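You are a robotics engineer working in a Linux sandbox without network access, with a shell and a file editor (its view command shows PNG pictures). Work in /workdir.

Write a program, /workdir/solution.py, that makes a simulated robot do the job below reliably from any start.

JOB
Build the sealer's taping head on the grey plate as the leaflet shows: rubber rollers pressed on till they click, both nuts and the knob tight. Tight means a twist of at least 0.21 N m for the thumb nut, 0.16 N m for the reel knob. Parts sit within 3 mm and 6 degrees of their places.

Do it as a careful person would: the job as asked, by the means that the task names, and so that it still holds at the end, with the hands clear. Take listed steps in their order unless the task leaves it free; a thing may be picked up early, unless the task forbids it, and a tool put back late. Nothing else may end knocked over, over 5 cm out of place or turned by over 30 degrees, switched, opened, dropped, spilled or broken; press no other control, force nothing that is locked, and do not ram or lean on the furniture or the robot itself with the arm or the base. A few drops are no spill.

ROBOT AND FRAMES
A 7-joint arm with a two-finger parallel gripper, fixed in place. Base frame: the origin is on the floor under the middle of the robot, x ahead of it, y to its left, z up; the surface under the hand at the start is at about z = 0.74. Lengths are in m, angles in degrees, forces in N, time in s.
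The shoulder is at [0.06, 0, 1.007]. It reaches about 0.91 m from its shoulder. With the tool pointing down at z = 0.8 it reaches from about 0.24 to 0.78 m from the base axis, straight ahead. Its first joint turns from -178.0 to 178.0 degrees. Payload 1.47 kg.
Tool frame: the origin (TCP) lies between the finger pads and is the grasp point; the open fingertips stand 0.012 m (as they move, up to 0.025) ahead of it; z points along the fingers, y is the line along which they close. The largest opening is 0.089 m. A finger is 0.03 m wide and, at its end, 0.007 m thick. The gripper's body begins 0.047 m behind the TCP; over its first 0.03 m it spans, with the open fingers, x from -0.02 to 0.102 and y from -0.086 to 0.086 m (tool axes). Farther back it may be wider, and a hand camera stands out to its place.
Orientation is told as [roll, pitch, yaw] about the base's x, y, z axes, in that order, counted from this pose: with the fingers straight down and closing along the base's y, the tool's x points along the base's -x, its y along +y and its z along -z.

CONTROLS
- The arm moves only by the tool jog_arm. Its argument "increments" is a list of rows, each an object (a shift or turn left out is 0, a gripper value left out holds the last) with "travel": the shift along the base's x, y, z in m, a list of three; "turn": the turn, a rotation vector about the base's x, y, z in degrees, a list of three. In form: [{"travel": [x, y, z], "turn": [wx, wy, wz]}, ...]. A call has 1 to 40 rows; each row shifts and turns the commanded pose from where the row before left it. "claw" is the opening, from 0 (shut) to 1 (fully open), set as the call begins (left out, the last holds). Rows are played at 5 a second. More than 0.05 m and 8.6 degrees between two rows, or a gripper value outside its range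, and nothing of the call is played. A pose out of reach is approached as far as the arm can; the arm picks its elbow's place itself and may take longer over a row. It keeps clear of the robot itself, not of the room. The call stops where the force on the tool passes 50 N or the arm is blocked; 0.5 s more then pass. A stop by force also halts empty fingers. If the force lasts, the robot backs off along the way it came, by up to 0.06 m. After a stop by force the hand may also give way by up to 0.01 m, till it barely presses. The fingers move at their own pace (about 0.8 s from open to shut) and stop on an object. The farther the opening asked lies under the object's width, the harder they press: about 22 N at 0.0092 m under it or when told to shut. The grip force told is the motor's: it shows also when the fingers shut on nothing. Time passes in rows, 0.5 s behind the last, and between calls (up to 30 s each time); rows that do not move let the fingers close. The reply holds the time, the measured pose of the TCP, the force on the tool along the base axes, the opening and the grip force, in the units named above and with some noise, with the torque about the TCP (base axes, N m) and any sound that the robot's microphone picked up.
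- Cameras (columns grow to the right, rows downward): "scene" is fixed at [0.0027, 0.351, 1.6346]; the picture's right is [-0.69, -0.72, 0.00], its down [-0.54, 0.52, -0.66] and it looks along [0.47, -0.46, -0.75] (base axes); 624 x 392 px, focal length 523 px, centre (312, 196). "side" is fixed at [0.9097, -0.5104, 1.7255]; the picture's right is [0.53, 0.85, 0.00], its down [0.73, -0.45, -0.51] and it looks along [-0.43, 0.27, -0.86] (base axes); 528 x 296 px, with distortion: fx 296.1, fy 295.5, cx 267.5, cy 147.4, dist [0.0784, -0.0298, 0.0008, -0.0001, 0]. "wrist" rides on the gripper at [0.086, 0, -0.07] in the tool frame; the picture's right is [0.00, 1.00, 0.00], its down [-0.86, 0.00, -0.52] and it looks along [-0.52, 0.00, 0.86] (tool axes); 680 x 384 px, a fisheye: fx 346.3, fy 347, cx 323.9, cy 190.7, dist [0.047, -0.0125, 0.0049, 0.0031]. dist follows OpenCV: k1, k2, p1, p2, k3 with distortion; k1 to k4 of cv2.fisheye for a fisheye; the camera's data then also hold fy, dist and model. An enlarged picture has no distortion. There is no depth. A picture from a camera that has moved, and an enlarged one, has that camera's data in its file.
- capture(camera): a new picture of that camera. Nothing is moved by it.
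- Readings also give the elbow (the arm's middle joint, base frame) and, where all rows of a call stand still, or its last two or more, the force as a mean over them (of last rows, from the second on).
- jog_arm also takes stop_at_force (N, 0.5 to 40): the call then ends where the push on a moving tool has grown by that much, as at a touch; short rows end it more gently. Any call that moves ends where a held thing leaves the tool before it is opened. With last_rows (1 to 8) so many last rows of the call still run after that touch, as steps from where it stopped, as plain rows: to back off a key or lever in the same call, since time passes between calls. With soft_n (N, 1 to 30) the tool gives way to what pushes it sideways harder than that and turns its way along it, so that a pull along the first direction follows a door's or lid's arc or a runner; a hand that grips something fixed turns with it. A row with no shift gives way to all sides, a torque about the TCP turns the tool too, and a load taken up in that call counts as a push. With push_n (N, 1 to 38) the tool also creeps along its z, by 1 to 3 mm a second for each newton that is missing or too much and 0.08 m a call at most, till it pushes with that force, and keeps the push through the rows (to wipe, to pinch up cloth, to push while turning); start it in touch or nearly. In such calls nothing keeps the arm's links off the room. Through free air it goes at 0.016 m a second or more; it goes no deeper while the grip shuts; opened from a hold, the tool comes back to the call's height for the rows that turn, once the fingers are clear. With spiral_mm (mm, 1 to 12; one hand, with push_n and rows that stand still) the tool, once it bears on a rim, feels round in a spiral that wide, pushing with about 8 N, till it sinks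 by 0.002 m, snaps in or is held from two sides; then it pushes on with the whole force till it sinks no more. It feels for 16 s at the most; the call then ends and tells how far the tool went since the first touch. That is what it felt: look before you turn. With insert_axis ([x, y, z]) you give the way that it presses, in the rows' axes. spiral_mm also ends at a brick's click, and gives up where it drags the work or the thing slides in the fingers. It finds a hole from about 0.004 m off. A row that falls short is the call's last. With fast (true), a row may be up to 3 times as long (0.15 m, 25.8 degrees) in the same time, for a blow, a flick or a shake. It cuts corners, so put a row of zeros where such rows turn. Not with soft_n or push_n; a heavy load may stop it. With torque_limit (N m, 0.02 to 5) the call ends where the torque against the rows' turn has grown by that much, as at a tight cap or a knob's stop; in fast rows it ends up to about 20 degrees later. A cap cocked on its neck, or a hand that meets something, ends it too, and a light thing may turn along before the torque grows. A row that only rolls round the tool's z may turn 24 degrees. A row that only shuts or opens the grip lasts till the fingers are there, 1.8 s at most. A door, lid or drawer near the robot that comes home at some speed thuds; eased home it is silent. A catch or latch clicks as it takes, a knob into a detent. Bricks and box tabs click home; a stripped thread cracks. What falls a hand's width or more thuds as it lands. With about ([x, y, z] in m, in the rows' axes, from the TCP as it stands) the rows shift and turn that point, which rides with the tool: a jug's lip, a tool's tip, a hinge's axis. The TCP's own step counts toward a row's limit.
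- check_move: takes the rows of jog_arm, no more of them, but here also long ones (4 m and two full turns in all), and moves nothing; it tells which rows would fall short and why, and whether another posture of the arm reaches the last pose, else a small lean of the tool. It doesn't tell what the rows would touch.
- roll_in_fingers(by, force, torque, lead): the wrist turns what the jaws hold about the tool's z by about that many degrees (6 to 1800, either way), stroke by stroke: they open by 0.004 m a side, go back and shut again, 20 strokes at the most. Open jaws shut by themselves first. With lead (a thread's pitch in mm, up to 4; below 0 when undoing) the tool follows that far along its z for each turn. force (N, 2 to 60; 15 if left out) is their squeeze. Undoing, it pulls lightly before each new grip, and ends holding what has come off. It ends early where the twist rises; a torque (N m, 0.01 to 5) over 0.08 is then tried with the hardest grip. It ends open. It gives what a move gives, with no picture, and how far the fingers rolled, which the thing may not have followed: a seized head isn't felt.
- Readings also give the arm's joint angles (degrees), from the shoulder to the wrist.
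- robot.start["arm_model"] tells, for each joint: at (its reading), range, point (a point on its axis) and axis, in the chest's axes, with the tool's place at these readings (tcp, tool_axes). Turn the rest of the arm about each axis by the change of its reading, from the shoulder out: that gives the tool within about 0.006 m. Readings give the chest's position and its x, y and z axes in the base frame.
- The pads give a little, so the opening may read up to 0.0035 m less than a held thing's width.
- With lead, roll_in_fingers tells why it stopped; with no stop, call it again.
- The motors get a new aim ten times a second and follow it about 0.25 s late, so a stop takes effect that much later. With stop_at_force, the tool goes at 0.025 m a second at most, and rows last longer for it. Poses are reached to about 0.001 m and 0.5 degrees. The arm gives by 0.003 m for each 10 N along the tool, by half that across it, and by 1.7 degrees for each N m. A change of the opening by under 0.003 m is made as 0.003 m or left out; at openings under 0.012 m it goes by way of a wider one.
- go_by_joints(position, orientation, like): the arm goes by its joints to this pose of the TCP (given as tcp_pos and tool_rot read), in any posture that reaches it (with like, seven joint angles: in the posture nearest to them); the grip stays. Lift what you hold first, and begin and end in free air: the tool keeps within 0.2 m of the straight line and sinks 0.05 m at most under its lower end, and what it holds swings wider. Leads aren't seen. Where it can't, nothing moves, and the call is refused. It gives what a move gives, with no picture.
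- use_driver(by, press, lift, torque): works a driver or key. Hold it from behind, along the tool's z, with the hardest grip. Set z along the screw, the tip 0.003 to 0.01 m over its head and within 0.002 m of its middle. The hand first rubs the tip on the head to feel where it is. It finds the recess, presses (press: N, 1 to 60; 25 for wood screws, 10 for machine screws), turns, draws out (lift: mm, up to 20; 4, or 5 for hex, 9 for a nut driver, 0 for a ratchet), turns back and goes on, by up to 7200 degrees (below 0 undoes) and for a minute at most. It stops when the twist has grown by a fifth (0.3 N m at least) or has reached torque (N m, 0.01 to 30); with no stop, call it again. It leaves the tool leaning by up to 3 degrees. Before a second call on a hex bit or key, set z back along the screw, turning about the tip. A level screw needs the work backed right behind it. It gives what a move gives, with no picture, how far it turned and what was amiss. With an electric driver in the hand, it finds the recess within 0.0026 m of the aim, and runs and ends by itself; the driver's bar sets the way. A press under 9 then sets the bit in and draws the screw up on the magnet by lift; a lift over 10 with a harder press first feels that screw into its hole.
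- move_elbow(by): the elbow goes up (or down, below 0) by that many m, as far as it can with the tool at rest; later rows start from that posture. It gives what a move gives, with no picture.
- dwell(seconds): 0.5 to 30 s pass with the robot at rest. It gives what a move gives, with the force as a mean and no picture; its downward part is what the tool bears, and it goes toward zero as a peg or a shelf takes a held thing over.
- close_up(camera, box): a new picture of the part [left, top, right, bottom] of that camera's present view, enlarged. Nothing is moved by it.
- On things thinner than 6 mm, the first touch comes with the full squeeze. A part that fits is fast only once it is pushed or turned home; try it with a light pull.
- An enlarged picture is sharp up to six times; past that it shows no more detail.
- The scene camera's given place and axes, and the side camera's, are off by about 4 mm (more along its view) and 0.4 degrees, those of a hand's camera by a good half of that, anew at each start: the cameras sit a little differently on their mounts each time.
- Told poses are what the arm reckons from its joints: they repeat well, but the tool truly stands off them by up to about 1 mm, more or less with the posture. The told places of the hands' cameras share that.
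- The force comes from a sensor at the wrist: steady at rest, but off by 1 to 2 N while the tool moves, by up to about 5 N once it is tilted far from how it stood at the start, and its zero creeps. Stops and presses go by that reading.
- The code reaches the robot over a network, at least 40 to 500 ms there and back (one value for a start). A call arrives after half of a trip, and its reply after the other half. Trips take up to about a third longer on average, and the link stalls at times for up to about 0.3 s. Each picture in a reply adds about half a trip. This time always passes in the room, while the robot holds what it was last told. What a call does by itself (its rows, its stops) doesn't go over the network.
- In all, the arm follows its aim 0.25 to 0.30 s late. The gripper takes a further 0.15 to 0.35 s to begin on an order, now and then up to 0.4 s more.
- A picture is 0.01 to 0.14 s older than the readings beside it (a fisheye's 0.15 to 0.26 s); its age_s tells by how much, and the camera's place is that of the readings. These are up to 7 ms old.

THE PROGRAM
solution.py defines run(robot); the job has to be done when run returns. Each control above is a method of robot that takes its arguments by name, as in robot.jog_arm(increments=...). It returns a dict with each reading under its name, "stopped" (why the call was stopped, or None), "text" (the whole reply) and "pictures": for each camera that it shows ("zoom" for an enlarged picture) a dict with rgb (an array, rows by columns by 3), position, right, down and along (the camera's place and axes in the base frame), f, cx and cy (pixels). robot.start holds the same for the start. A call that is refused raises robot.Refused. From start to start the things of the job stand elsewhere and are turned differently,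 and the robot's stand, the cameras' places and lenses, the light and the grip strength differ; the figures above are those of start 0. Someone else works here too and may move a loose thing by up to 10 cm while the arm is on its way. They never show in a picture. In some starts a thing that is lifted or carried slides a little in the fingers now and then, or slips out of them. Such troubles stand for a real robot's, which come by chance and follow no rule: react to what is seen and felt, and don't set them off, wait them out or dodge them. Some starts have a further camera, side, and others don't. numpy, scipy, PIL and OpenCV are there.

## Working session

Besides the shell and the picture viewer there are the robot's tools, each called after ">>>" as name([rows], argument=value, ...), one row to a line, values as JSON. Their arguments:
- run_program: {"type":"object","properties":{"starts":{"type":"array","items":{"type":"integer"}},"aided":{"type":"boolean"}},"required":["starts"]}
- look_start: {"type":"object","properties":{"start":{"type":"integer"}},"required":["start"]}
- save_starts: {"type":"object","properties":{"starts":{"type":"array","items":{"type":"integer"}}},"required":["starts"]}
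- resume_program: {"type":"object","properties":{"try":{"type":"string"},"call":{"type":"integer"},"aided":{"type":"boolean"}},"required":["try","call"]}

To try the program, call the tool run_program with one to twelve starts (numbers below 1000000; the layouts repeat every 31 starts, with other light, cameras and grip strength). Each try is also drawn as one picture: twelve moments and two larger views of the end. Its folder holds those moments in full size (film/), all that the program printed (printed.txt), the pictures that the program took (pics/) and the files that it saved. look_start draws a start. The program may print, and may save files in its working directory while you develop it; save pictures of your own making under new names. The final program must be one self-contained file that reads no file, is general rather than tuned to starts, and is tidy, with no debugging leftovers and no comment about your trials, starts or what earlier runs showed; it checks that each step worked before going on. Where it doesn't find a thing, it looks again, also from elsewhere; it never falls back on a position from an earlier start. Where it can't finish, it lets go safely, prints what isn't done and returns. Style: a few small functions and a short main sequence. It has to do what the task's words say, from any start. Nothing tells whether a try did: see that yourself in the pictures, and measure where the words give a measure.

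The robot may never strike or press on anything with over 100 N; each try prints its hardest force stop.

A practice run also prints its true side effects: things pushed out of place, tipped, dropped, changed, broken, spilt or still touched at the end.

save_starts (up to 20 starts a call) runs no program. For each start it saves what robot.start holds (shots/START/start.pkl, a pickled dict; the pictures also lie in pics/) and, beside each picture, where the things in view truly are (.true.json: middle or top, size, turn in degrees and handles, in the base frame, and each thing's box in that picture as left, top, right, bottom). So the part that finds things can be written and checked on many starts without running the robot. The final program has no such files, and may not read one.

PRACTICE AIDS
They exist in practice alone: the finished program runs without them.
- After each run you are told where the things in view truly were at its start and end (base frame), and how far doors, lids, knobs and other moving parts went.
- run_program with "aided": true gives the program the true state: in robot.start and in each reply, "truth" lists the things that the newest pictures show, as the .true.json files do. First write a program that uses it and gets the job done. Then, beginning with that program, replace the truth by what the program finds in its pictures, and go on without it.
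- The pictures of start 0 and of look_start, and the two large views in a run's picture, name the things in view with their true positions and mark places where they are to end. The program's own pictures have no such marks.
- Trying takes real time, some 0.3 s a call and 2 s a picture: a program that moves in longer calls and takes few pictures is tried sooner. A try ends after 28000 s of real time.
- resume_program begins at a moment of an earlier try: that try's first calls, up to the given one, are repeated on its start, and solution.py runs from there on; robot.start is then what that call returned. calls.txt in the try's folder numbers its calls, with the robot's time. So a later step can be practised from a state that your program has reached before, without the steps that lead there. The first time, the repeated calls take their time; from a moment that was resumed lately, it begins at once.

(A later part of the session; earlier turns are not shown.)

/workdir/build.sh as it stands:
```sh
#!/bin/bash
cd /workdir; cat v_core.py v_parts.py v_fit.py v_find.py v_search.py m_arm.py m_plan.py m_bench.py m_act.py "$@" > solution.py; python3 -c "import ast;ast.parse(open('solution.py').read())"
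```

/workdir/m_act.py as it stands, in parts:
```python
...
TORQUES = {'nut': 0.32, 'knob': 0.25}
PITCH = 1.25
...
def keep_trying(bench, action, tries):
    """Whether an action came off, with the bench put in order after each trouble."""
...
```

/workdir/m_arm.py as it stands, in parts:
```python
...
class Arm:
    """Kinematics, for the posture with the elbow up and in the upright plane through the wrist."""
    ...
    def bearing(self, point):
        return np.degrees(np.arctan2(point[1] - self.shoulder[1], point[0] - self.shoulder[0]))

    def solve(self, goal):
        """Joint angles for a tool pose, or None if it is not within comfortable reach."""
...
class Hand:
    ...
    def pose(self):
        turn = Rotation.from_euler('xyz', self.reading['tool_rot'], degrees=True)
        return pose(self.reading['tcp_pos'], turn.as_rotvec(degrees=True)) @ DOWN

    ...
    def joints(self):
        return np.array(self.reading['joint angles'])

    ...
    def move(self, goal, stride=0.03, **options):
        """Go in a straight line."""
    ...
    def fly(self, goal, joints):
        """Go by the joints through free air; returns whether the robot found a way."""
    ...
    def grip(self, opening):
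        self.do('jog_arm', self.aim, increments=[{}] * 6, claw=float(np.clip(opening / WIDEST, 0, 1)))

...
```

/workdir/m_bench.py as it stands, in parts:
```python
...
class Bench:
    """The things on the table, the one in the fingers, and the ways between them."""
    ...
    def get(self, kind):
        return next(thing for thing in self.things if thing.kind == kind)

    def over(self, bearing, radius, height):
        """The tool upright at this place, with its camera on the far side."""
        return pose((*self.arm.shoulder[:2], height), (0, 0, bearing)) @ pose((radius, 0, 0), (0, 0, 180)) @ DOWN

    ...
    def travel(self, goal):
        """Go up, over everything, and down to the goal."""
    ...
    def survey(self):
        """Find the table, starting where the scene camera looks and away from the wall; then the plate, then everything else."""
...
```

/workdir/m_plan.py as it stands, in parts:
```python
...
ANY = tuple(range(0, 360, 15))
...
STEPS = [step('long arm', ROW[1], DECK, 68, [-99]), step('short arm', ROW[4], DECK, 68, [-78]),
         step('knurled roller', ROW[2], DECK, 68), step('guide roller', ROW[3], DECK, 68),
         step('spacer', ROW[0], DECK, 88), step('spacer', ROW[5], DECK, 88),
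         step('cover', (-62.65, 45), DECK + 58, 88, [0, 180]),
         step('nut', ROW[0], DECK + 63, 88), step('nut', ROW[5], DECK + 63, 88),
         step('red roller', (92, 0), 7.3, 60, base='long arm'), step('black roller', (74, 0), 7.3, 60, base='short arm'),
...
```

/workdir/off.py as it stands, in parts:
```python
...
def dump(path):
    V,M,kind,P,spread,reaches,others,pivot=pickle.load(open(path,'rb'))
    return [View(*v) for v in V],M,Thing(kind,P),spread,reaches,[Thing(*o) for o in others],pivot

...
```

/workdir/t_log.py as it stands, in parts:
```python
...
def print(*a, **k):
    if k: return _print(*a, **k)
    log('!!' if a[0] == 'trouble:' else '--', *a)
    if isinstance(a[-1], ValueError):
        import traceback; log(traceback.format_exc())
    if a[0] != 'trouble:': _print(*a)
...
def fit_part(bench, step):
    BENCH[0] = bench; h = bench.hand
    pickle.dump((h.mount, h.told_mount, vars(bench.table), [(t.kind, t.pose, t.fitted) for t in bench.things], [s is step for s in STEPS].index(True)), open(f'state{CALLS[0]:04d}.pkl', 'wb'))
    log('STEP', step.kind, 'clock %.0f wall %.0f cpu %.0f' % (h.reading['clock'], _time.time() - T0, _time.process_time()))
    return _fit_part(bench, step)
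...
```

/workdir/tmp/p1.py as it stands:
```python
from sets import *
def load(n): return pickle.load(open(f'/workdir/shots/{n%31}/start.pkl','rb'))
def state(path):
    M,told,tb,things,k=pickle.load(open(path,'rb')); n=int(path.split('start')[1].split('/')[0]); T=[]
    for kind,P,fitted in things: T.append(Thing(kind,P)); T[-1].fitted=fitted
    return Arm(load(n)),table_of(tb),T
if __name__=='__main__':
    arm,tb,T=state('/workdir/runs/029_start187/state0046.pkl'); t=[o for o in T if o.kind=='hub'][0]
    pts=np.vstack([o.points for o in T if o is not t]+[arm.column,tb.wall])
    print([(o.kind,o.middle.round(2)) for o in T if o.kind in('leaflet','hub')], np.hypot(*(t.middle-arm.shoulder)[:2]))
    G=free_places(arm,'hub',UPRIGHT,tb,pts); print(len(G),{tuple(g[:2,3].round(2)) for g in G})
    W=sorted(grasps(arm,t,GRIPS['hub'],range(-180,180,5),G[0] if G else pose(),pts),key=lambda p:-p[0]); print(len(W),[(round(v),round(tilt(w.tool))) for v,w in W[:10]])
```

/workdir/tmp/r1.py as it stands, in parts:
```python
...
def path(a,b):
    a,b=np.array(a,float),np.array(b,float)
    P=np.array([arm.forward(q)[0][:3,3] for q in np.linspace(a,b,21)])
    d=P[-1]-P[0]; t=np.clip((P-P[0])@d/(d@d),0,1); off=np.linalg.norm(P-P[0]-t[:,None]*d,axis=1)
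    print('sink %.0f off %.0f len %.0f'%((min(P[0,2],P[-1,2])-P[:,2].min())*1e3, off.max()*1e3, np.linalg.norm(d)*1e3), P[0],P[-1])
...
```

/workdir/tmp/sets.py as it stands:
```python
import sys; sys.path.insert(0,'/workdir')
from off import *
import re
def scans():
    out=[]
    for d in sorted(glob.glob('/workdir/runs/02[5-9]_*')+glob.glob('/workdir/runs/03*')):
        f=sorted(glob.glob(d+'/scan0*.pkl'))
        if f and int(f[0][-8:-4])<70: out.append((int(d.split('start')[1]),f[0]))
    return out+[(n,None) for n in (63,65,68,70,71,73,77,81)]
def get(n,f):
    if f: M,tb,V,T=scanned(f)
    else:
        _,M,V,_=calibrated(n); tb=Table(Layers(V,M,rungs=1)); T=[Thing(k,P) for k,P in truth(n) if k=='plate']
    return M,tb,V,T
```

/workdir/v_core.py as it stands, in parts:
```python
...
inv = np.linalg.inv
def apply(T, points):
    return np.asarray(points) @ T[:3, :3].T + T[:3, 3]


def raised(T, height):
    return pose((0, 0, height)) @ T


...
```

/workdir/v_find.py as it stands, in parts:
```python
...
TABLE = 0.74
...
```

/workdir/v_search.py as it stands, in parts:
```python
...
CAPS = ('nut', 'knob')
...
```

```bash
cd /workdir; grep -n "" runs/045_start123/log.txt | cut -c1-210 | sed -n '1,14p;58,130p'; for n in 61 154 185; do echo == $n; grep "!!\|REFUSED\|TAKE nut\|TAKE long\|TAKE brush\|table\|LOSE" runs/045_start$n/log.txt | cut -c1-170 | uniq -c -f1 | head -24; done
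```

```text
1:  30   table [256. 604. 740.   0.   0.  90.] [  3.3 -13.5] 10
2:  43   calib [-2.  -4.6  0.  -0.4 -0.1 -0. ] mount [-4.7 -0.6 -1.8 -0.1 -0.   0.1] 0.52>0.53 
3:  43 STEP long arm clock 55 wall 404 cpu 150
4:  43 TAKE long arm [-243.8  424.8  756. ] tilt 0/0 >0/0  [122.  25.   0. 113.   0.  42.  -6.]
5:  45     REFUSED go_by_joints it found no way there; nothing moved
6:  50     REFUSED go_by_joints it found no way there; nothing moved
7:  52   conf long arm [ 1. -0.  0.] [ 0.1 -0.  -0. ] 0.97   
8:  55   conf long arm [ 0.1 -0.1  0. ] [ 0.1 -0.  -0.1] 0.97   
9:  58     jog_ shut F [0.2 0.  0. ] z 58.7 w 18.0 g 28   
10:  65   load long arm [ 0.3  0.  -0.2 -0.1  0.1 -0.1] 0.90 0.90 
11:  65   fit take_aim plate [-1.1 -0.  -0.   0.   0.   0.1] 0.55 
12:  71   seat long arm 0.8 0.96 
13:  71 STEP short arm clock 131 wall 441 cpu 153
14:  71 TAKE short arm [-79.6 391.2 757.1] tilt 0/0 >0/0  [113.  10.   0. 137.   0.  34.   5.]
58: 205   conf spacer [-0.1 -0.   0. ] [ 0. -0.  0.] 0.91   
59: 208     jog_ shut F [-0.5  0.7  0.5] z 60.7 w 16.1 g 28   
60: 216   load spacer [-0.   0.2 -0.   0.   0.1 -0. ] 0.86 0.89 
61: 216   fit take_aim plate [ 0.3  0.  -0.   0.  -0.  -0.1] 0.90 
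62: 222   seat spacer 0.4 0.93 
63: 222 STEP cover clock 397 wall 674 cpu 200
64: 222 TAKE cover [120.  362.2 744.6] tilt 0/0 >0/0  [ 81.   6.   0. 150.  -0.  24.  89.]
65: 227   conf cover [ 0.6 -1.1  0. ] [ 0.   0.1 -0. ] 0.93   
66: 230   conf cover [ 0.2 -0.4  0. ] [-0. -0.  0.] 0.94   
67: 233     jog_ shut F [-0.5  0.8  0.1] z 26.0 w 40.1 g 28   
68: 239   load cover [-0.1  0.  -0.3 -0.1 -0.   0. ] 0.85 0.85 
69: 239   fit take_aim plate [-1.  -0.8  0.  -0.   0.  -0.1] 0.91 
70: 241     jog_ s10 F [-0.7  0.8  0.9] z 95.7 w 40.1 g 28 row 7:   
71: 244   seat cover 0.8 0.94 
72: 244 STEP nut clock 429 wall 701 cpu 202
73: 244 TAKE nut [287.8 322.8 748.6] tilt 0/0 >0/0  [ 55.   9.   0. 145.   0.  26.  -5.]
74: 248   conf nut [-0.2 -1.2 -0. ] [ 0. -0.  0.] 0.73  flip 0.31 
75: 251   conf nut [-0.4 -0.4  0. ] [ 0. -0. -0.] 0.78  flip 0.33 
76: 254     jog_ shut F [-0.7  0.3  0.4] z 27.3 w 27.6 g 28   
77: 261   load nut [ 0.   0.2 -0.   0.  -0.   0. ] 0.60 0.61 
78: 261   fit take_aim plate [-0.6 -1.5  0.   0.   0.   0. ] 0.62 
79: 263     jog_ s8 F [-0.3  1.   0.6] z 108.9 w 27.6 g 28 row 4:   
80: 265     jog_ s4 F [-0.9  0.   0. ] z 108.3 w 27.6 g 28 row 3:   
81: 265   ENGAGED nut off [-0.3, -0.3, -5.83] F [-0.47, -0.77, 0.0]
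82: 266     roll  F [-0.7  0.3  0.7] z 103.9 w 41.5 g 0   920.0
83: 267     roll  F [-0.5  0.2  0.6] z 99.9 w 41.5 g 0   900.0
84: 268     roll  F [-0.2  0.3  0.8] z 100.3 w 41.5 g 0   410.0
85: 269     roll  F [-0.4  0.2  0.7] z 100.3 w 27.6 g 28 the arm has no room for the strokes  
86: 269 -- nut: the arm has no room for the strokes
87: 273 !! trouble: the arm fell short
88: 277 !! trouble: the arm fell short
89: 281 !! trouble: the arm fell short
90: 285 !! trouble: the arm fell short
91: 289 !! trouble: the arm fell short
92: 293 !! trouble: the arm fell short
93: 297 !! trouble: the arm fell short
94: 301 !! trouble: the arm fell short
95: 305 !! trouble: the arm fell short
96: 309 !! trouble: the arm fell short
97: 313 !! trouble: the arm fell short
98: 317 !! trouble: the arm fell short
99: 321 !! trouble: the arm fell short
100: 325 !! trouble: the arm fell short
101: 329 !! trouble: the arm fell short
102: 333 !! trouble: the arm fell short
103: 337 !! trouble: the arm fell short
104: 341 !! trouble: the arm fell short
105: 345 !! trouble: the arm fell short
106: 349 !! trouble: the arm fell short
107: 353 !! trouble: the arm fell short
108: 357 !! trouble: the arm fell short
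109: 361 !! trouble: the arm fell short
110: 365 -- not done: nut, nut, red roller, black roller, brush, hub, tape, knob
111: 365 END wall 988
== 61
      1   30   table [260. 604. 740.   0.   0.  90.] [  2.1 -12.8] 10
      1   43 TAKE long arm [-241.8  426.8  756. ] tilt 0/0 >0/0  [121.  25.   0. 113.  -0.  42.  -6.]
      2   45     REFUSED go_by_joints it found no way there; nothing moved
      1  229 TAKE nut [290.7 321.5 748.6] tilt 0/0 >0/0  [ 54.   9.   0. 145.  -0.  26.  -6.]
      1  257 TAKE nut [387.3 304.9 748.6] tilt 0/0 >0/0  [ 43.  17.   0. 134.  -0.  30.  -2.]
      1  392 !! trouble: the part has slipped out of the fingers
      1  393   LOSE red roller
      1  429 !! trouble: the part has slipped out of the fingers
      1  430   LOSE red roller
      1  562 TAKE brush [-78.  324.4 764.2] tilt 0/0 >0/0  [114.  -1.   0. 152.   0.  28. -54.]
== 154
      1   30   table [258.8 598.3 740.    0.    0.   90.5] [  6.3 -21.7] 10
      1   43 TAKE long arm [-242.5  424.6  756. ] tilt 0/0 >0/0  [122.  25.   0. 113.  -0.  42.  -6.]
      2   45     REFUSED go_by_joints it found no way there; nothing moved
      1  107 !! trouble: the part has slipped out of the fingers
      1  108   LOSE knurled roller
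      1  281 TAKE nut [289.  321.1 748.6] tilt 0/0 >0/0  [ 55.   9.   0. 145.   0.  26.  -6.]
      1  308 TAKE nut [386.1 304.7 748.6] tilt 0/0 >0/0  [ 43.  16.   0. 134.   0.  30.  -2.]
      1  493 !! trouble: the part has slipped out of the fingers
      1  494   LOSE black roller
      1  573 TAKE brush [-79.9 322.9 764.2] tilt 0/0 >0/0  [114.  -1.   0. 152.  -0.  28. -54.]
== 185
      1   30   table [256. 600. 740.   0.   0.  90.] [  0.4 -13. ] 10
      1   43 TAKE long arm [-242.1  425.1  756. ] tilt 0/0 >0/0  [122.  25.   0. 113.  -0.  42.  -6.]
      2   45     REFUSED go_by_joints it found no way there; nothing moved
      1  209 TAKE nut [287.4 321.7 748.6] tilt 0/0 >0/0  [ 55.   9.   0. 145.  -0.  26.  -5.]
      1  236 TAKE nut [384.6 305.2 748.6] tilt 0/0 >0/0  [ 43.  16.   0. 134.  -0.  30.  -2.]
      1  464 TAKE brush [-80.7 322.4 764.2] tilt 0/0 >0/0  [115.  -1.   0. 152.  -0.  28. -54.]
```

View /workdir/runs/045_start123/film.png

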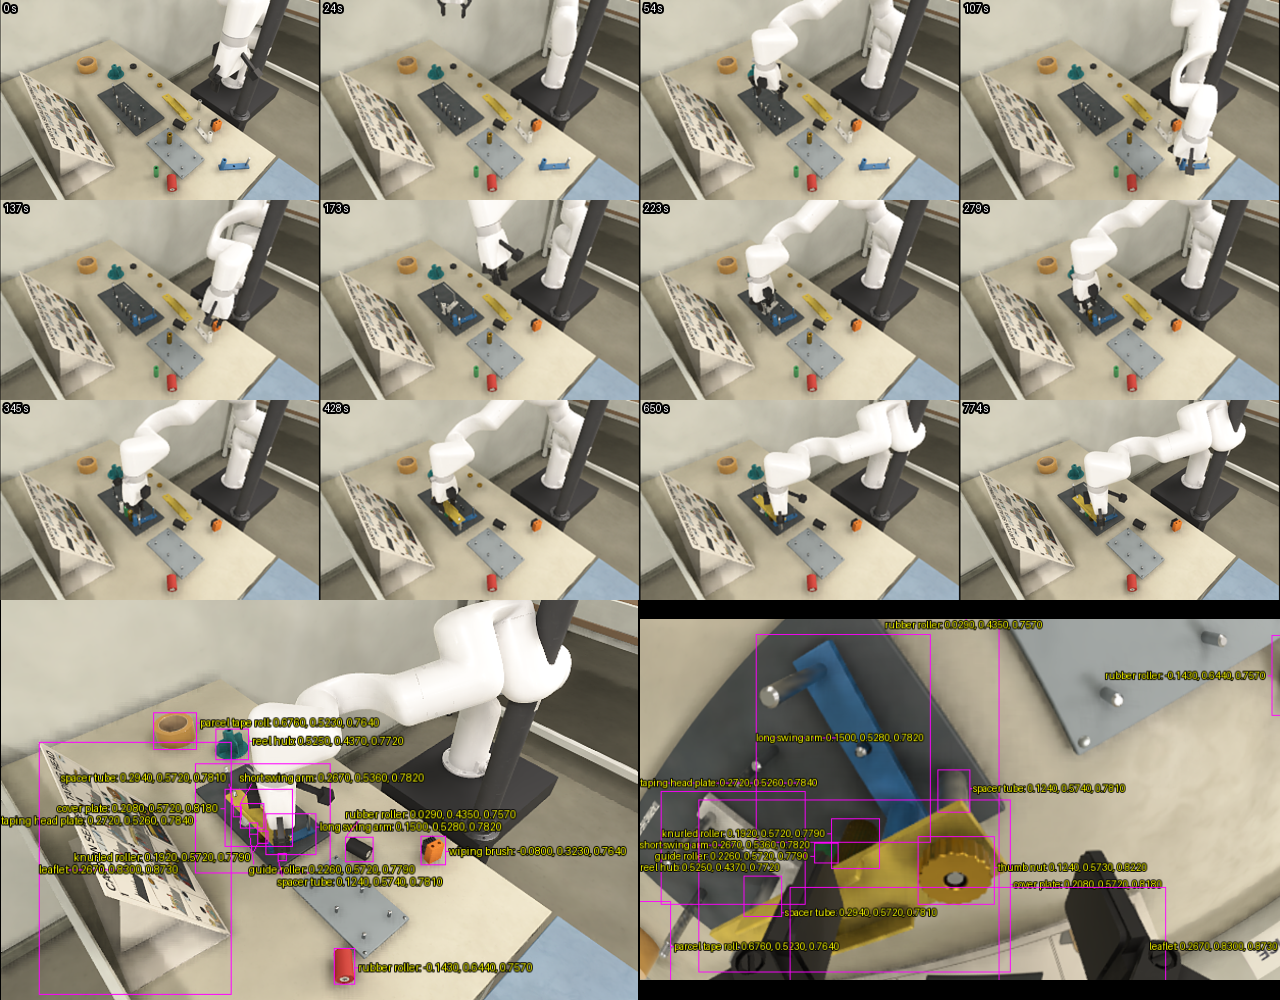

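```bash
cd /workdir; sed -n 262,272p runs/045_start123/calls.txt; cat > solution.py <<'E'
import numpy as np
def run(robot):
    F = open('log.txt', 'w', buffering=1)
    def show(tag, r): print(tag, 'clock', r['clock'], 'tcp', r['tcp_pos'], r['tool_rot'], 'q', r['joint angles'], 'elbow', r['elbow'], 'F', r['force'], 'w', r['gripper_width'], r['stopped'], '|', [l for l in r['text'].split('\n') if l.split(':')[0] not in ('clock', 'tcp_pos', 'tool_rot', 'force', 'torque', 'gripper_width', 'grip_force', 'joint angles', 'elbow', 'chest position', 'chest axes')], file=F); return r
    def do(name, **k):
        try: return show(f'{name} {k}'[:60], getattr(robot, name)(**k))
        except robot.Refused as e: print(name, 'REFUSED', e, file=F)
    show('start', robot.start)
    do('move_elbow', by=0.1)
    do('move_elbow', by=0.1)
    do('roll_in_fingers', by=200, force=20, torque=0.32, lead=1.25)
    do('move_elbow', by=0.1)
    do('roll_in_fingers', by=400, force=20, torque=0.32, lead=1.25)
    do('move_elbow', by=0.1)
    do('jog_arm', increments=[{}] * 5, claw=0.5)
    do('jog_arm', increments=[{'travel': [0, 0, 0.025]}] * 2 + [{}])
E
```

```text
262 457.1 s jog_arm
263 458.5 s jog_arm
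264 465.1 s jog_arm
265 466.2 s jog_arm
266 527.6 s roll_in_fingers
267 588.6 s roll_in_fingers
268 650.4 s roll_in_fingers
269 672.5 s roll_in_fingers
270 674.7 s jog_arm
271 675.4 s jog_arm
272 676.2 s jog_arm
```

>>> resume_program(try="045_start123", call=268)

```text
start 123: the program ran to its end; ended at 495 s after 8 calls; force stops 0; side effects: none; picture: runs/046_start123/film.png
truly, at the start (base frame, m): taping head plate middle [0.272, 0.528, 0.784], turned -1.0 degrees; long swing arm middle [-0.248, 0.418, 0.77], turned -128.0 degrees; short swing arm middle [-0.07, 0.39, 0.77], turned -12.0 degrees; knurled roller middle [-0.006, 0.528, 0.775], turned -159.0 degrees; guide roller middle [-0.079, 0.661, 0.767], turned -122.0 degrees; spacer tube middle [0.044, 0.291, 0.769], turned 121.0 degrees; spacer tube middle [0.178, 0.649, 0.769], turned -97.0 degrees; wiping brush middle [-0.08, 0.323, 0.764], turned 79.0 degrees; cover plate middle [0.121, 0.361, 0.748], turned -9.0 degrees; reel hub middle [0.525, 0.437, 0.772], turned 178.0 degrees; parcel tape roll middle [0.676, 0.523, 0.764], turned 151.0 degrees; rubber roller middle [-0.143, 0.644, 0.757], turned 49.0 degrees; rubber roller middle [0.029, 0.435, 0.757], turned -110.0 degrees; thumb nut middle [0.288, 0.322, 0.747], turned 92.0 degrees; thumb nut middle [0.385, 0.306, 0.747], turned -165.0 degrees; reel knob middle [0.508, 0.328, 0.75], turned 145.0 degrees
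truly, at the end (base frame, m): taping head plate middle [0.285, 0.539, 0.784], turned -5.0 degrees; long swing arm middle [0.165, 0.547, 0.782], turned -103.0 degrees; short swing arm middle [0.306, 0.382, 0.75], turned -147.0 degrees; knurled roller middle [0.195, 0.574, 0.779], turned 99.0 degrees; guide roller middle [0.228, 0.573, 0.779], turned 151.0 degrees; spacer tube middle [0.295, 0.574, 0.781], turned 78.0 degrees; spacer tube middle [0.13, 0.578, 0.781], turned -145.0 degrees; wiping brush middle [-0.08, 0.323, 0.764], turned 79.0 degrees; cover plate middle [0.203, 0.538, 0.772], turned 3.0 degrees; reel hub middle [0.525, 0.437, 0.772], turned 178.0 degrees; parcel tape roll middle [0.676, 0.523, 0.764], turned 151.0 degrees; rubber roller middle [-0.143, 0.644, 0.757], turned 49.0 degrees; rubber roller middle [0.029, 0.435, 0.757], turned -110.0 degrees; thumb nut middle [0.105, 0.574, 0.747], turned -53.0 degrees; thumb nut middle [0.385, 0.306, 0.747], turned -165.0 degrees; reel knob middle [0.508, 0.328, 0.75], turned 145.0 degrees
```

```bash
cd /workdir; cat runs/046*/log.txt | cut -c1-420
```

```text
start clock 483.6 tcp [0.1198, 0.5776, 0.8515] [-0.1, -0.3, -80.4] q [73.0, 28.9, 13.1, 98.2, -7.7, 54.2, -10.6] elbow [0.1031, 0.182, 1.2388] F [-0.6, 0.1, 0.5] w 0.0 the jaws are shut, and hold nothing | ['mean force: [-0.7, 0.13, 0.37]', 'fingers rolled: 0.0', 'strokes: 0', 'stopped: the jaws are shut, and hold nothing']
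move_elbow {'by': 0.1} clock 484.4 tcp [0.1198, 0.5776, 0.8515] [-0.1, -0.3, -80.4] q [73.0, 28.9, 13.1, 98.2, -7.7, 54.2, -10.6] elbow [0.1031, 0.182, 1.2388] F [-0.8, 0.1, 0.3] w 0.0 None | ['out of reach, approached as far as the arm can: row 1']
move_elbow {'by': 0.1} clock 485.3 tcp [0.1197, 0.5776, 0.8515] [-0.1, -0.3, -80.4] q [73.0, 28.9, 13.1, 98.2, -7.7, 54.2, -10.6] elbow [0.1031, 0.182, 1.2388] F [-0.8, 0.3, 0.4] w 0.0 None | ['out of reach, approached as far as the arm can: row 1']
roll_in_fingers {'by': 200, 'force': 20, 'torque': 0.32, 'le clock 487.4 tcp [0.1198, 0.5776, 0.8515] [-0.1, -0.3, -80.4] q [73.0, 28.9, 13.1, 98.2, -7.7, 54.2, -10.6] elbow [0.1031, 0.182, 1.2388] F [-0.8, 0.2, 0.3] w 0.0 the jaws are shut, and hold nothing | ['mean force: [-0.71, 0.15, 0.33]', 'fingers rolled: 0.0', 'strokes: 0', 'stopped: the jaws are shut, and hold nothing']
move_elbow {'by': 0.1} clock 488.2 tcp [0.1198, 0.5776, 0.8515] [-0.1, -0.3, -80.4] q [73.0, 28.9, 13.1, 98.2, -7.7, 54.2, -10.6] elbow [0.1031, 0.182, 1.2388] F [-0.7, 0.2, 0.4] w 0.0 None | ['out of reach, approached as far as the arm can: row 1']
roll_in_fingers {'by': 400, 'force': 20, 'torque': 0.32, 'le clock 490.3 tcp [0.1197, 0.5776, 0.8515] [-0.1, -0.3, -80.4] q [73.0, 28.9, 13.1, 98.2, -7.7, 54.2, -10.6] elbow [0.1031, 0.182, 1.2388] F [-0.7, 0.3, 0.4] w 0.0 the jaws are shut, and hold nothing | ['mean force: [-0.71, 0.19, 0.38]', 'fingers rolled: 0.0', 'strokes: 0', 'stopped: the jaws are shut, and hold nothing']
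move_elbow {'by': 0.1} clock 491.2 tcp [0.1198, 0.5776, 0.8515] [-0.1, -0.3, -80.4] q [73.0, 28.9, 13.1, 98.2, -7.7, 54.2, -10.6] elbow [0.1031, 0.182, 1.2388] F [-0.6, 0.2, 0.5] w 0.0 None | ['out of reach, approached as far as the arm can: row 1']
jog_arm {'increments': [{}, {}, {}, {}, {}], 'claw': 0.5} clock 493.4 tcp [0.1204, 0.5778, 0.8523] [-0.2, -0.3, -80.6] q [72.9, 28.9, 13.1, 98.1, -7.6, 54.3, -10.5] elbow [0.103, 0.1809, 1.2389] F [-0.3, 0.4, 2.0] w 0.0449 None | ['mean force: [-0.75, 0.05, 1.4]', "joints allow a turn about the tool's z of: [220.0, -190.0]"]
jog_arm {'increments': [{'travel': [0, 0, 0.025]}, {'travel' clock 494.5 tcp [0.1198, 0.5775, 0.9023] [-0.3, -0.3, -80.5] q [72.3, 25.3, 14.1, 94.8, -6.6, 61.0, -11.2] elbow [0.1, 0.167, 1.2499] F [-0.7, 0.1, 0.6] w 0.0449 None | ["joints allow a turn about the tool's z of: [200.0, -190.0]"]
```

```bash
cd /workdir; cat > tmp/chk4.py <<'E'
from p1 import *
arm=Arm(load(30))
for d in sorted(glob.glob('/workdir/runs/045_*'))+sorted(glob.glob('/workdir/runs/039_*'))[:6]:
    out=[]
    for f in sorted(glob.glob(d+'/f*take_aim*.pkl')+glob.glob(d+'/f*height_over_seat*.pkl')):
        V,M,t,*_=dump(f); n=int(os.path.basename(f)[1:5]); out.append((n,t.kind,'height' in f,V[0].tool))
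    s=d[-12:]
    for a,b in zip(out,out[1:]):
        if b[1] in CAPS and b[2] and not a[2]:
            def spin(T): return (arm.bearing(apply(T,(0,0,-.25)))-np.degrees(np.arctan2(-T[0,1],T[1,1]))+360)%360-180
            s+=' | %s b%.0f q7 %.0f>%.0f'%(b[1],arm.bearing(a[3][:3,3]),spin(a[3]),spin(b[3]))
    print(s)
E
cd tmp; python3 chk4.py; python3 -c "
import pickle; s=pickle.load(open('/workdir/shots/30/start.pkl','rb')); print(s['arm_model']['range'])"; cd ..; python3 - <<'E'
import cv2,glob,numpy as np
fs=[sorted(glob.glob(f'/workdir/runs/045_start{n}/film/*'))[k] for n,k in ((123,10),(61,7),(154,7),(185,7),(185,8),(185,11))]
print(fs); ims=[cv2.resize(cv2.imread(f),(480,300)) for f in fs]; cv2.imwrite('/workdir/tmp/o.png',np.vstack([np.hstack(ims[:3]),np.hstack(ims[3:])]))
E
```

```text
045_start123
045_start154 | nut b84 q7 25>92 | nut b68 q7 9>23 | knob b60 q7 1>-2
045_start185 | nut b84 q7 26>100 | nut b68 q7 10>3 | knob b60 q7 1>2
/045_start61 | nut b84 q7 -35>87 | nut b68 q7 8>-31 | knob b59 q7 1>1
039_start143 | nut b9 q7 -15>20 | nut b24 q7 0>19
039_start155 | nut b-6 q7 18>50 | nut b-25 q7 -2>-1 | knob b-35 q7 4>128
039_start157 | nut b14 q7 -16>-19 | nut b-5 q7 25>91 | knob b-14 q7 0>142
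039_start158 | nut b-11 q7 22>47 | nut b-29 q7 4>54 | knob b-38 q7 -5>113
039_start159 | nut b-7 q7 27>100 | nut b-26 q7 8>50 | knob b-35 q7 -1>117
039_start160 | nut b47 q7 -29>65 | nut b32 q7 15>73 | knob b24 q7 -8>110
[[-175.0, 175.0], [-116.0, 118.0], [-175.0, 175.0], [-3.0, 181.0], [-175.0, 175.0], [-95.0, 178.0], [-175.0, 175.0]]
['/workdir/runs/045_start123/film/10_650s.png', '/workdir/runs/045_start61/film/07_953s.png', '/workdir/runs/045_start154/film/07_844s.png', '/workdir/runs/045_start185/film/07_705s.png', '/workdir/runs/045_start185/film/08_1042s.png', '/workdir/runs/045_start185/film/11_1664s.png']
```

View /workdir/tmp/o.png

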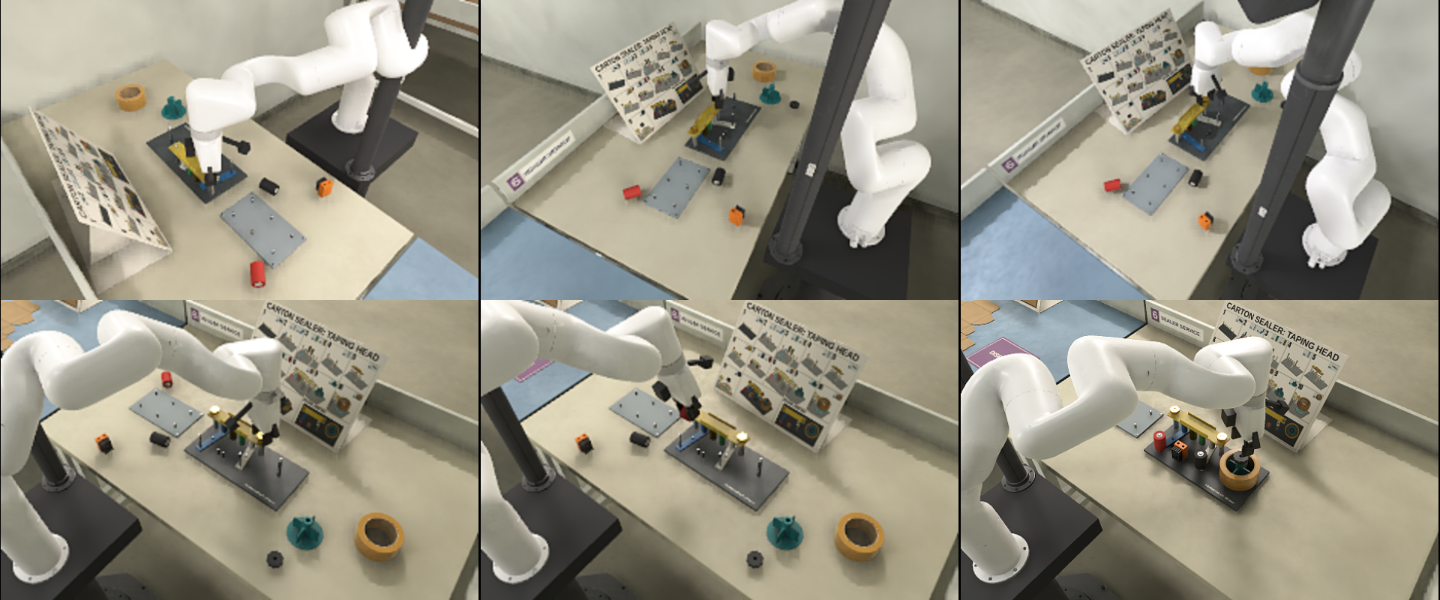

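```bash
cd /workdir; python3 - <<'E'
import sys; sys.path.insert(0,'/workdir/tmp')
from p1 import *
arm=Arm(load(30))
for f in glob.glob('/workdir/runs/045_start123/f0261_take_aim*.pkl'):
    V,M,t,*_=dump(f); print(arm.solve(V[0].tool))
E
cat > t_e15.py <<'E'


import time as _time
def run(robot):
    np.set_printoptions(precision=1, suppress=True, linewidth=200)
    F = open('log.txt', 'w', buffering=1); T0 = _time.time()
    def log(*a): print('%4.0f' % (_time.time() - T0), *a, file=F)
    b = Bench(robot); h = b.hand
    variant = int(abs(robot.start['tcp_pos'][0]) * 1e4) % 2 if False else VARIANTS.get(round(robot.start['tcp_pos'][0], 3), 0)
    def state(tag): log(tag, 'q', h.joints.round(), 'elbow', h.reading['elbow'], 'z %.4f w %.4f' % (h.pose[2, 3], h.opening), h.reading['stopped'], h.reading.get('fingers rolled'), h.reading.get('strokes'), [l for l in h.reading['text'].split('\n') if l.startswith(('out of', 'joints allow'))])
    global STOCK, tighten
    STOCK = ['nut', 'leaflet']
    def tighten(hand, kind):
        state('engaged')
        if variant == 1:
            hand.grip(hand.opening + 0.012); hand.move(hand.aim @ pose(turn=(0, 0, -hand.joints[6]))); state('unwound')
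        for k in range(5):
            stopped = hand.do('roll_in_fingers', by=460, force=20, torque=TORQUES[kind], lead=PITCH); state('roll')
            if stopped: break
        for by in (0.01, 0.03, 0.1):
            try: hand.do('move_elbow', by=by); state('elbow %s' % by)
            except Trouble as why: log(why)
        hand.grip(0.045); hand.move(raised(hand.aim, 0.04)); state('up')
        hand.move(hand.aim @ pose(turn=(0, 0, -hand.joints[6]))); state('unwound')
        hand.move(raised(hand.aim, 0.04)); state('up')
        q = b.arm.solve(hand.aim); log(hand.fly(hand.aim, q)); state('fly')
        raise KeyError
    b.survey(); log('variant', variant)
    plate = b.get('plate').pose; seat = STEPS[7].seat
    yaws = [y for y in ANY]
    global best_goal
    def best_goal(arm, kind, grip, held, goals, points, suits=None):
        Q = [arm.solve(g @ inv(held)) for g in goals]
        return 50, goals[int(np.argmin([999 if q is None else abs(q[6] - 25) for q in Q]))]
    with suppress(KeyError):
        keep_trying(b, lambda: fit_part(b, STEPS[7]), 3)
VARIANTS = {0.414: 1}
E
./build.sh t_e15.py
```

```text
[83.61 26.3   0.   97.46  0.27 56.47 24.97]
```

>>> run_program(starts=[123,61,92])

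```text
start 123: the program ran to its end; ended at 245 s after 128 calls; force stops 0; side effects: none; picture: runs/047_start123/film.png
truly, at the start (base frame, m): taping head plate middle [0.272, 0.528, 0.784], turned -1.0 degrees; long swing arm middle [-0.248, 0.418, 0.77], turned -128.0 degrees; short swing arm middle [-0.07, 0.39, 0.77], turned -12.0 degrees; knurled roller middle [-0.006, 0.528, 0.775], turned -159.0 degrees; guide roller middle [-0.079, 0.661, 0.767], turned -122.0 degrees; spacer tube middle [0.044, 0.291, 0.769], turned 121.0 degrees; spacer tube middle [0.178, 0.649, 0.769], turned -97.0 degrees; wiping brush middle [-0.08, 0.323, 0.764], turned 79.0 degrees; cover plate middle [0.121, 0.361, 0.748], turned -9.0 degrees; reel hub middle [0.525, 0.437, 0.772], turned 178.0 degrees; parcel tape roll middle [0.676, 0.523, 0.764], turned 151.0 degrees; rubber roller middle [-0.143, 0.644, 0.757], turned 49.0 degrees; rubber roller middle [0.029, 0.435, 0.757], turned -110.0 degrees; thumb nut middle [0.288, 0.322, 0.747], turned 92.0 degrees; thumb nut middle [0.385, 0.306, 0.747], turned -165.0 degrees; reel knob middle [0.508, 0.328, 0.75], turned 145.0 degrees
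truly, at the end (base frame, m): taping head plate middle [0.272, 0.528, 0.784], turned -1.0 degrees; long swing arm middle [-0.248, 0.418, 0.77], turned -128.0 degrees; short swing arm middle [-0.07, 0.39, 0.77], turned -12.0 degrees; knurled roller middle [-0.006, 0.528, 0.775], turned -159.0 degrees; guide roller middle [-0.079, 0.661, 0.767], turned -122.0 degrees; spacer tube middle [0.044, 0.291, 0.769], turned 121.0 degrees; spacer tube middle [0.178, 0.649, 0.769], turned -97.0 degrees; wiping brush middle [-0.08, 0.323, 0.764], turned 79.0 degrees; cover plate middle [0.121, 0.361, 0.748], turned -9.0 degrees; reel hub middle [0.525, 0.437, 0.772], turned 178.0 degrees; parcel tape roll middle [0.676, 0.523, 0.764], turned 151.0 degrees; rubber roller middle [-0.143, 0.644, 0.757], turned 49.0 degrees; rubber roller middle [0.029, 0.435, 0.757], turned -110.0 degrees; thumb nut middle [0.289, 0.264, 0.754], turned 33.0 degrees; thumb nut middle [0.385, 0.306, 0.747], turned -165.0 degrees; leaflet middle [0.267, 0.83, 0.873], turned -6.0 degrees
trouble: the part has slipped out of the fingers
trouble: the part has slipped out of the fingers
trouble: the part has slipped out of the fingers

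start 61: the program ran to its end; ended at 325 s after 80 calls; force stops 0; side effects: none; picture: runs/047_start61/film.png
truly, at the start (base frame, m): taping head plate middle [0.272, 0.528, 0.784], turned -1.0 degrees; long swing arm middle [-0.248, 0.418, 0.77], turned -128.0 degrees; short swing arm middle [-0.07, 0.39, 0.77], turned -12.0 degrees; knurled roller middle [-0.006, 0.528, 0.775], turned -159.0 degrees; guide roller middle [-0.079, 0.661, 0.767], turned -122.0 degrees; spacer tube middle [0.044, 0.291, 0.769], turned 121.0 degrees; spacer tube middle [0.178, 0.649, 0.769], turned -97.0 degrees; wiping brush middle [-0.08, 0.323, 0.764], turned 79.0 degrees; cover plate middle [0.121, 0.361, 0.748], turned -9.0 degrees; reel hub middle [0.525, 0.437, 0.772], turned 178.0 degrees; parcel tape roll middle [0.676, 0.523, 0.764], turned 151.0 degrees; rubber roller middle [-0.143, 0.644, 0.757], turned 49.0 degrees; rubber roller middle [0.029, 0.435, 0.757], turned -110.0 degrees; thumb nut middle [0.288, 0.322, 0.747], turned 92.0 degrees; thumb nut middle [0.385, 0.306, 0.747], turned -165.0 degrees; reel knob middle [0.508, 0.328, 0.75], turned 145.0 degrees
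truly, at the end (base frame, m): taping head plate middle [0.272, 0.527, 0.784], turned -1.0 degrees; long swing arm middle [-0.248, 0.418, 0.77], turned -128.0 degrees; short swing arm middle [-0.07, 0.39, 0.77], turned -12.0 degrees; knurled roller middle [-0.006, 0.528, 0.775], turned -159.0 degrees; guide roller middle [-0.079, 0.661, 0.767], turned -122.0 degrees; spacer tube middle [0.044, 0.291, 0.769], turned 121.0 degrees; spacer tube middle [0.178, 0.649, 0.769], turned -97.0 degrees; wiping brush middle [-0.08, 0.323, 0.764], turned 79.0 degrees; cover plate middle [0.121, 0.361, 0.748], turned -9.0 degrees; reel hub middle [0.525, 0.437, 0.772], turned 178.0 degrees; parcel tape roll middle [0.676, 0.523, 0.764], turned 151.0 degrees; rubber roller middle [-0.143, 0.644, 0.757], turned 49.0 degrees; rubber roller middle [0.029, 0.435, 0.757], turned -110.0 degrees; thumb nut middle [0.125, 0.575, 0.822], turned 91.0 degrees; thumb nut middle [0.385, 0.306, 0.747], turned -165.0 degrees; reel knob middle [0.508, 0.328, 0.75], turned 145.0 degrees

start 92: the program ran to its end; ended at 350 s after 79 calls; force stops 0; side effects: none; picture: runs/047_start92/film.png
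truly, at the start (base frame, m): taping head plate middle [0.272, 0.528, 0.784], turned -1.0 degrees; long swing arm middle [-0.248, 0.418, 0.77], turned -128.0 degrees; short swing arm middle [-0.07, 0.39, 0.77], turned -12.0 degrees; knurled roller middle [-0.006, 0.528, 0.775], turned -159.0 degrees; guide roller middle [-0.079, 0.661, 0.767], turned -122.0 degrees; spacer tube middle [0.044, 0.291, 0.769], turned 121.0 degrees; spacer tube middle [0.178, 0.649, 0.769], turned -97.0 degrees; wiping brush middle [-0.08, 0.323, 0.764], turned 79.0 degrees; cover plate middle [0.121, 0.361, 0.748], turned -9.0 degrees; reel hub middle [0.525, 0.437, 0.772], turned 178.0 degrees; parcel tape roll middle [0.676, 0.523, 0.764], turned 151.0 degrees; rubber roller middle [-0.143, 0.644, 0.757], turned 49.0 degrees; rubber roller middle [0.029, 0.435, 0.757], turned -110.0 degrees; thumb nut middle [0.288, 0.322, 0.747], turned 92.0 degrees; thumb nut middle [0.385, 0.306, 0.747], turned -165.0 degrees; reel knob middle [0.508, 0.328, 0.75], turned 145.0 degrees
truly, at the end (base frame, m): taping head plate middle [0.272, 0.528, 0.784], turned -1.0 degrees; long swing arm middle [-0.248, 0.418, 0.77], turned -128.0 degrees; short swing arm middle [-0.07, 0.39, 0.77], turned -12.0 degrees; knurled roller middle [-0.006, 0.528, 0.775], turned -159.0 degrees; guide roller middle [-0.079, 0.661, 0.767], turned -122.0 degrees; spacer tube middle [0.044, 0.291, 0.769], turned 121.0 degrees; spacer tube middle [0.178, 0.649, 0.769], turned -97.0 degrees; wiping brush middle [-0.08, 0.323, 0.764], turned 79.0 degrees; cover plate middle [0.121, 0.361, 0.748], turned -9.0 degrees; reel hub middle [0.525, 0.437, 0.772], turned 178.0 degrees; parcel tape roll middle [0.676, 0.523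, 0.764], turned 151.0 degrees; rubber roller middle [-0.143, 0.644, 0.757], turned 49.0 degrees; rubber roller middle [0.029, 0.435, 0.757], turned -110.0 degrees; thumb nut middle [0.288, 0.322, 0.747], turned 92.0 degrees; thumb nut middle [0.125, 0.577, 0.822], turned -152.0 degrees; reel knob middle [0.508, 0.328, 0.75], turned 145.0 degrees
```

```bash
cd /workdir; for d in runs/047*; do echo $d; cat $d/log.txt | cut -c1-300; done
```

```text
runs/047_start123
 133 variant 0
runs/047_start61
 133 variant 1
 179 engaged q [ 99.  29. -18.  99.  11.  54. 158.] elbow [0.048, 0.187, 1.2382] z 0.8486 w 0.0276 stopped in row 3: the force on the tool changed by as much as was asked; the commanded pose now lies on the row's line, as far along as the tool got None None ["joints allow a turn about the tool's z o
 183 unwound q [ 75.  28.  10. 100.  -6.  53.  11.] elbow [0.0989, 0.1799, 1.2411] z 0.8483 w 0.0396 None None None ["joints allow a turn about the tool's z of: [200.0, -210.0]"]
 208 roll q [ 88.  28.  -5. 100.   3.  52. 106.] elbow [0.071, 0.183, 1.241] z 0.8476 w 0.0420 None 460.0 4 []
 245 roll q [ 81.  28.   3. 100.  -2.  51.  29.] elbow [0.0871, 0.1801, 1.2419] z 0.8469 w 0.0420 None 460.0 4 []
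 270 roll q [ 91.  28.  -8. 101.   5.  51. 125.] elbow [0.0652, 0.1819, 1.2418] z 0.8457 w 0.0420 None 460.0 4 []
 299 roll q [ 70.  28.  15. 102.  -9.  50.  54.] elbow [0.1091, 0.176, 1.2419] z 0.8446 w 0.0420 None 460.0 4 []
 322 roll q [ 73.  28.  12. 101.  -8.  50.  81.] elbow [0.103, 0.178, 1.2419] z 0.8438 w 0.0420 the twist at the wrist rose to the torque asked for 190.0 4 []
 323 elbow 0.01 q [ 73.  28.  12. 101.  -8.  50.  81.] elbow [0.103, 0.178, 1.2419] z 0.8438 w 0.0420 None None None []
 324 elbow 0.03 q [ 73.  28.  12. 101.  -8.  50.  81.] elbow [0.103, 0.178, 1.2419] z 0.8438 w 0.0420 None None None ['out of reach, approached as far as the arm can: row 1']
 325 elbow 0.1 q [ 73.  28.  12. 101.  -8.  50.  81.] elbow [0.103, 0.178, 1.2419] z 0.8438 w 0.0420 None None None ['out of reach, approached as far as the arm can: row 1']
 327 up q [72. 25. 13. 99. -7. 56. 80.] elbow [0.1, 0.1638, 1.252] z 0.8840 w 0.0449 None None None ["joints allow a turn about the tool's z of: [100.0, -280.0]"]
 328 unwound q [ 61.  27.  27.  99. -14.  56.   4.] elbow [0.1239, 0.1629, 1.2479] z 0.8833 w 0.0449 None None None ["joints allow a turn about the tool's z of: [180.0, -200.0]"]
 329 up q [ 60.  24.  28.  96. -12.  62.   4.] elbow [0.119, 0.152, 1.2559] z 0.9237 w 0.0449 None None None ["joints allow a turn about the tool's z of: [180.0, -200.0]"]
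 330 True
 330 fly q [84. 22. -1. 96.  0. 61. -4.] elbow [0.076, 0.157, 1.259] z 0.9241 w 0.0449 None None None []
runs/047_start92
 133 variant 0
 178 engaged q [102.  30. -21.  99.  13.  53. 158.] elbow [0.0409, 0.188, 1.2369] z 0.8483 w 0.0276 stopped in row 2: the force on the tool changed by as much as was asked; the commanded pose now lies on the row's line, as far along as the tool got None None ["joints allow a turn about the tool's z 
 209 roll q [ 84.  28.  -1. 100.   1.  52.  86.] elbow [0.079, 0.182, 1.2418] z 0.8474 w 0.0416 None 460.0 4 []
 238 roll q [108.  32. -29.  99.  18.  54. 176.] elbow [0.024, 0.1908, 1.2331] z 0.8460 w 0.0416 None 460.0 4 []
 270 roll q [ 88.  28.  -5. 100.   3.  52. 106.] elbow [0.0718, 0.184, 1.241] z 0.8453 w 0.0416 None 460.0 4 []
 301 roll q [ 80.  28.   4. 101.  -2.  51.  29.] elbow [0.0879, 0.181, 1.2419] z 0.8440 w 0.0416 None 460.0 4 []
 352 roll q [ 82.  28.   1. 100.  -1.  52. 128.] elbow [0.083, 0.1839, 1.24] z 0.8436 w 0.0416 None 460.0 8 []
 353 elbow 0.01 q [ 82.  28.   1. 100.  -1.  52. 128.] elbow [0.083, 0.1839, 1.24] z 0.8436 w 0.0416 None None None []
 354 elbow 0.03 q [ 82.  28.   1. 100.  -1.  52. 128.] elbow [0.083, 0.1839, 1.24] z 0.8436 w 0.0416 None None None ['out of reach, approached as far as the arm can: row 1']
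 354 elbow 0.1 q [ 82.  28.   1. 100.  -1.  52. 128.] elbow [0.083, 0.1839, 1.24] z 0.8436 w 0.0416 None None None ['out of reach, approached as far as the arm can: row 1']
 356 up q [ 82.  25.   1.  97.  -1.  57. 128.] elbow [0.0821, 0.171, 1.2491] z 0.8838 w 0.0448 None None None ["joints allow a turn about the tool's z of: [50.0, -330.0]"]
 358 unwound q [ 64.  27.  23.  97. -12.  58.   7.] elbow [0.1189, 0.1681, 1.2459] z 0.8838 w 0.0448 None None None ["joints allow a turn about the tool's z of: [180.0, -210.0]"]
 359 up q [ 64.  25.  24.  94. -11.  63.   7.] elbow [0.1149, 0.1579, 1.2528] z 0.9234 w 0.0448 None None None ["joints allow a turn about the tool's z of: [180.0, -200.0]"]
 360 True
 360 fly q [82. 23.  2. 94. -1. 63. -0.] elbow [0.0819, 0.162, 1.256] z 0.9240 w 0.0448 None None None []
```

```bash
cd /workdir; cat > t_e16.py <<'E'


def run(robot):
    np.set_printoptions(precision=1, suppress=True, linewidth=200)
    F = open('log.txt', 'w', buffering=1)
    def log(*a): print(*a, file=F)
    b = Bench(robot); h = b.hand; variant = {0.414: 1, 0.056: 2, 0.055: 2}.get(round(robot.start['tcp_pos'][0], 3), 0)
    def state(tag): log(tag, 'q', h.joints.round(), 'elbow', h.reading['elbow'], 'z %.4f' % h.pose[2, 3], h.reading['stopped'], [l[:70] for l in h.reading['text'].split('\n') if l.startswith(('out of', 'joints allow'))])
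    home = b.over(84, 0.58, TABLE + 0.13) @ pose(turn=(0, 0, 90)); b.travel(home); state('home %d' % variant)
    for k in range(12):
        h.move(home @ pose(turn=(0, 0, 120))); state('fwd'); 
        h.move(home)
    state('back')
    h.move(home @ pose(turn=(0, 0, 120))); state('fwd')
    h.move(raised(h.aim, 0.05)); state('up')
    if variant == 0:
        for by in (0.1, 0.1):
            try: h.do('move_elbow', by=by); state('elbow %s' % by)
            except Trouble as why: log(why)
    if variant == 1:
        h.move(h.aim @ pose(turn=(0, 0, -150))); state('unwound')
    if variant == 2:
        goal = raised(h.aim, 0.05); q = b.arm.solve(goal); log(q is not None and h.fly(goal, q)); state('fly')
    h.move(raised(h.aim, 0.05)); state('up')
    robot.capture(camera='scene')
E
./build.sh t_e16.py
```

```text
(no output)
```

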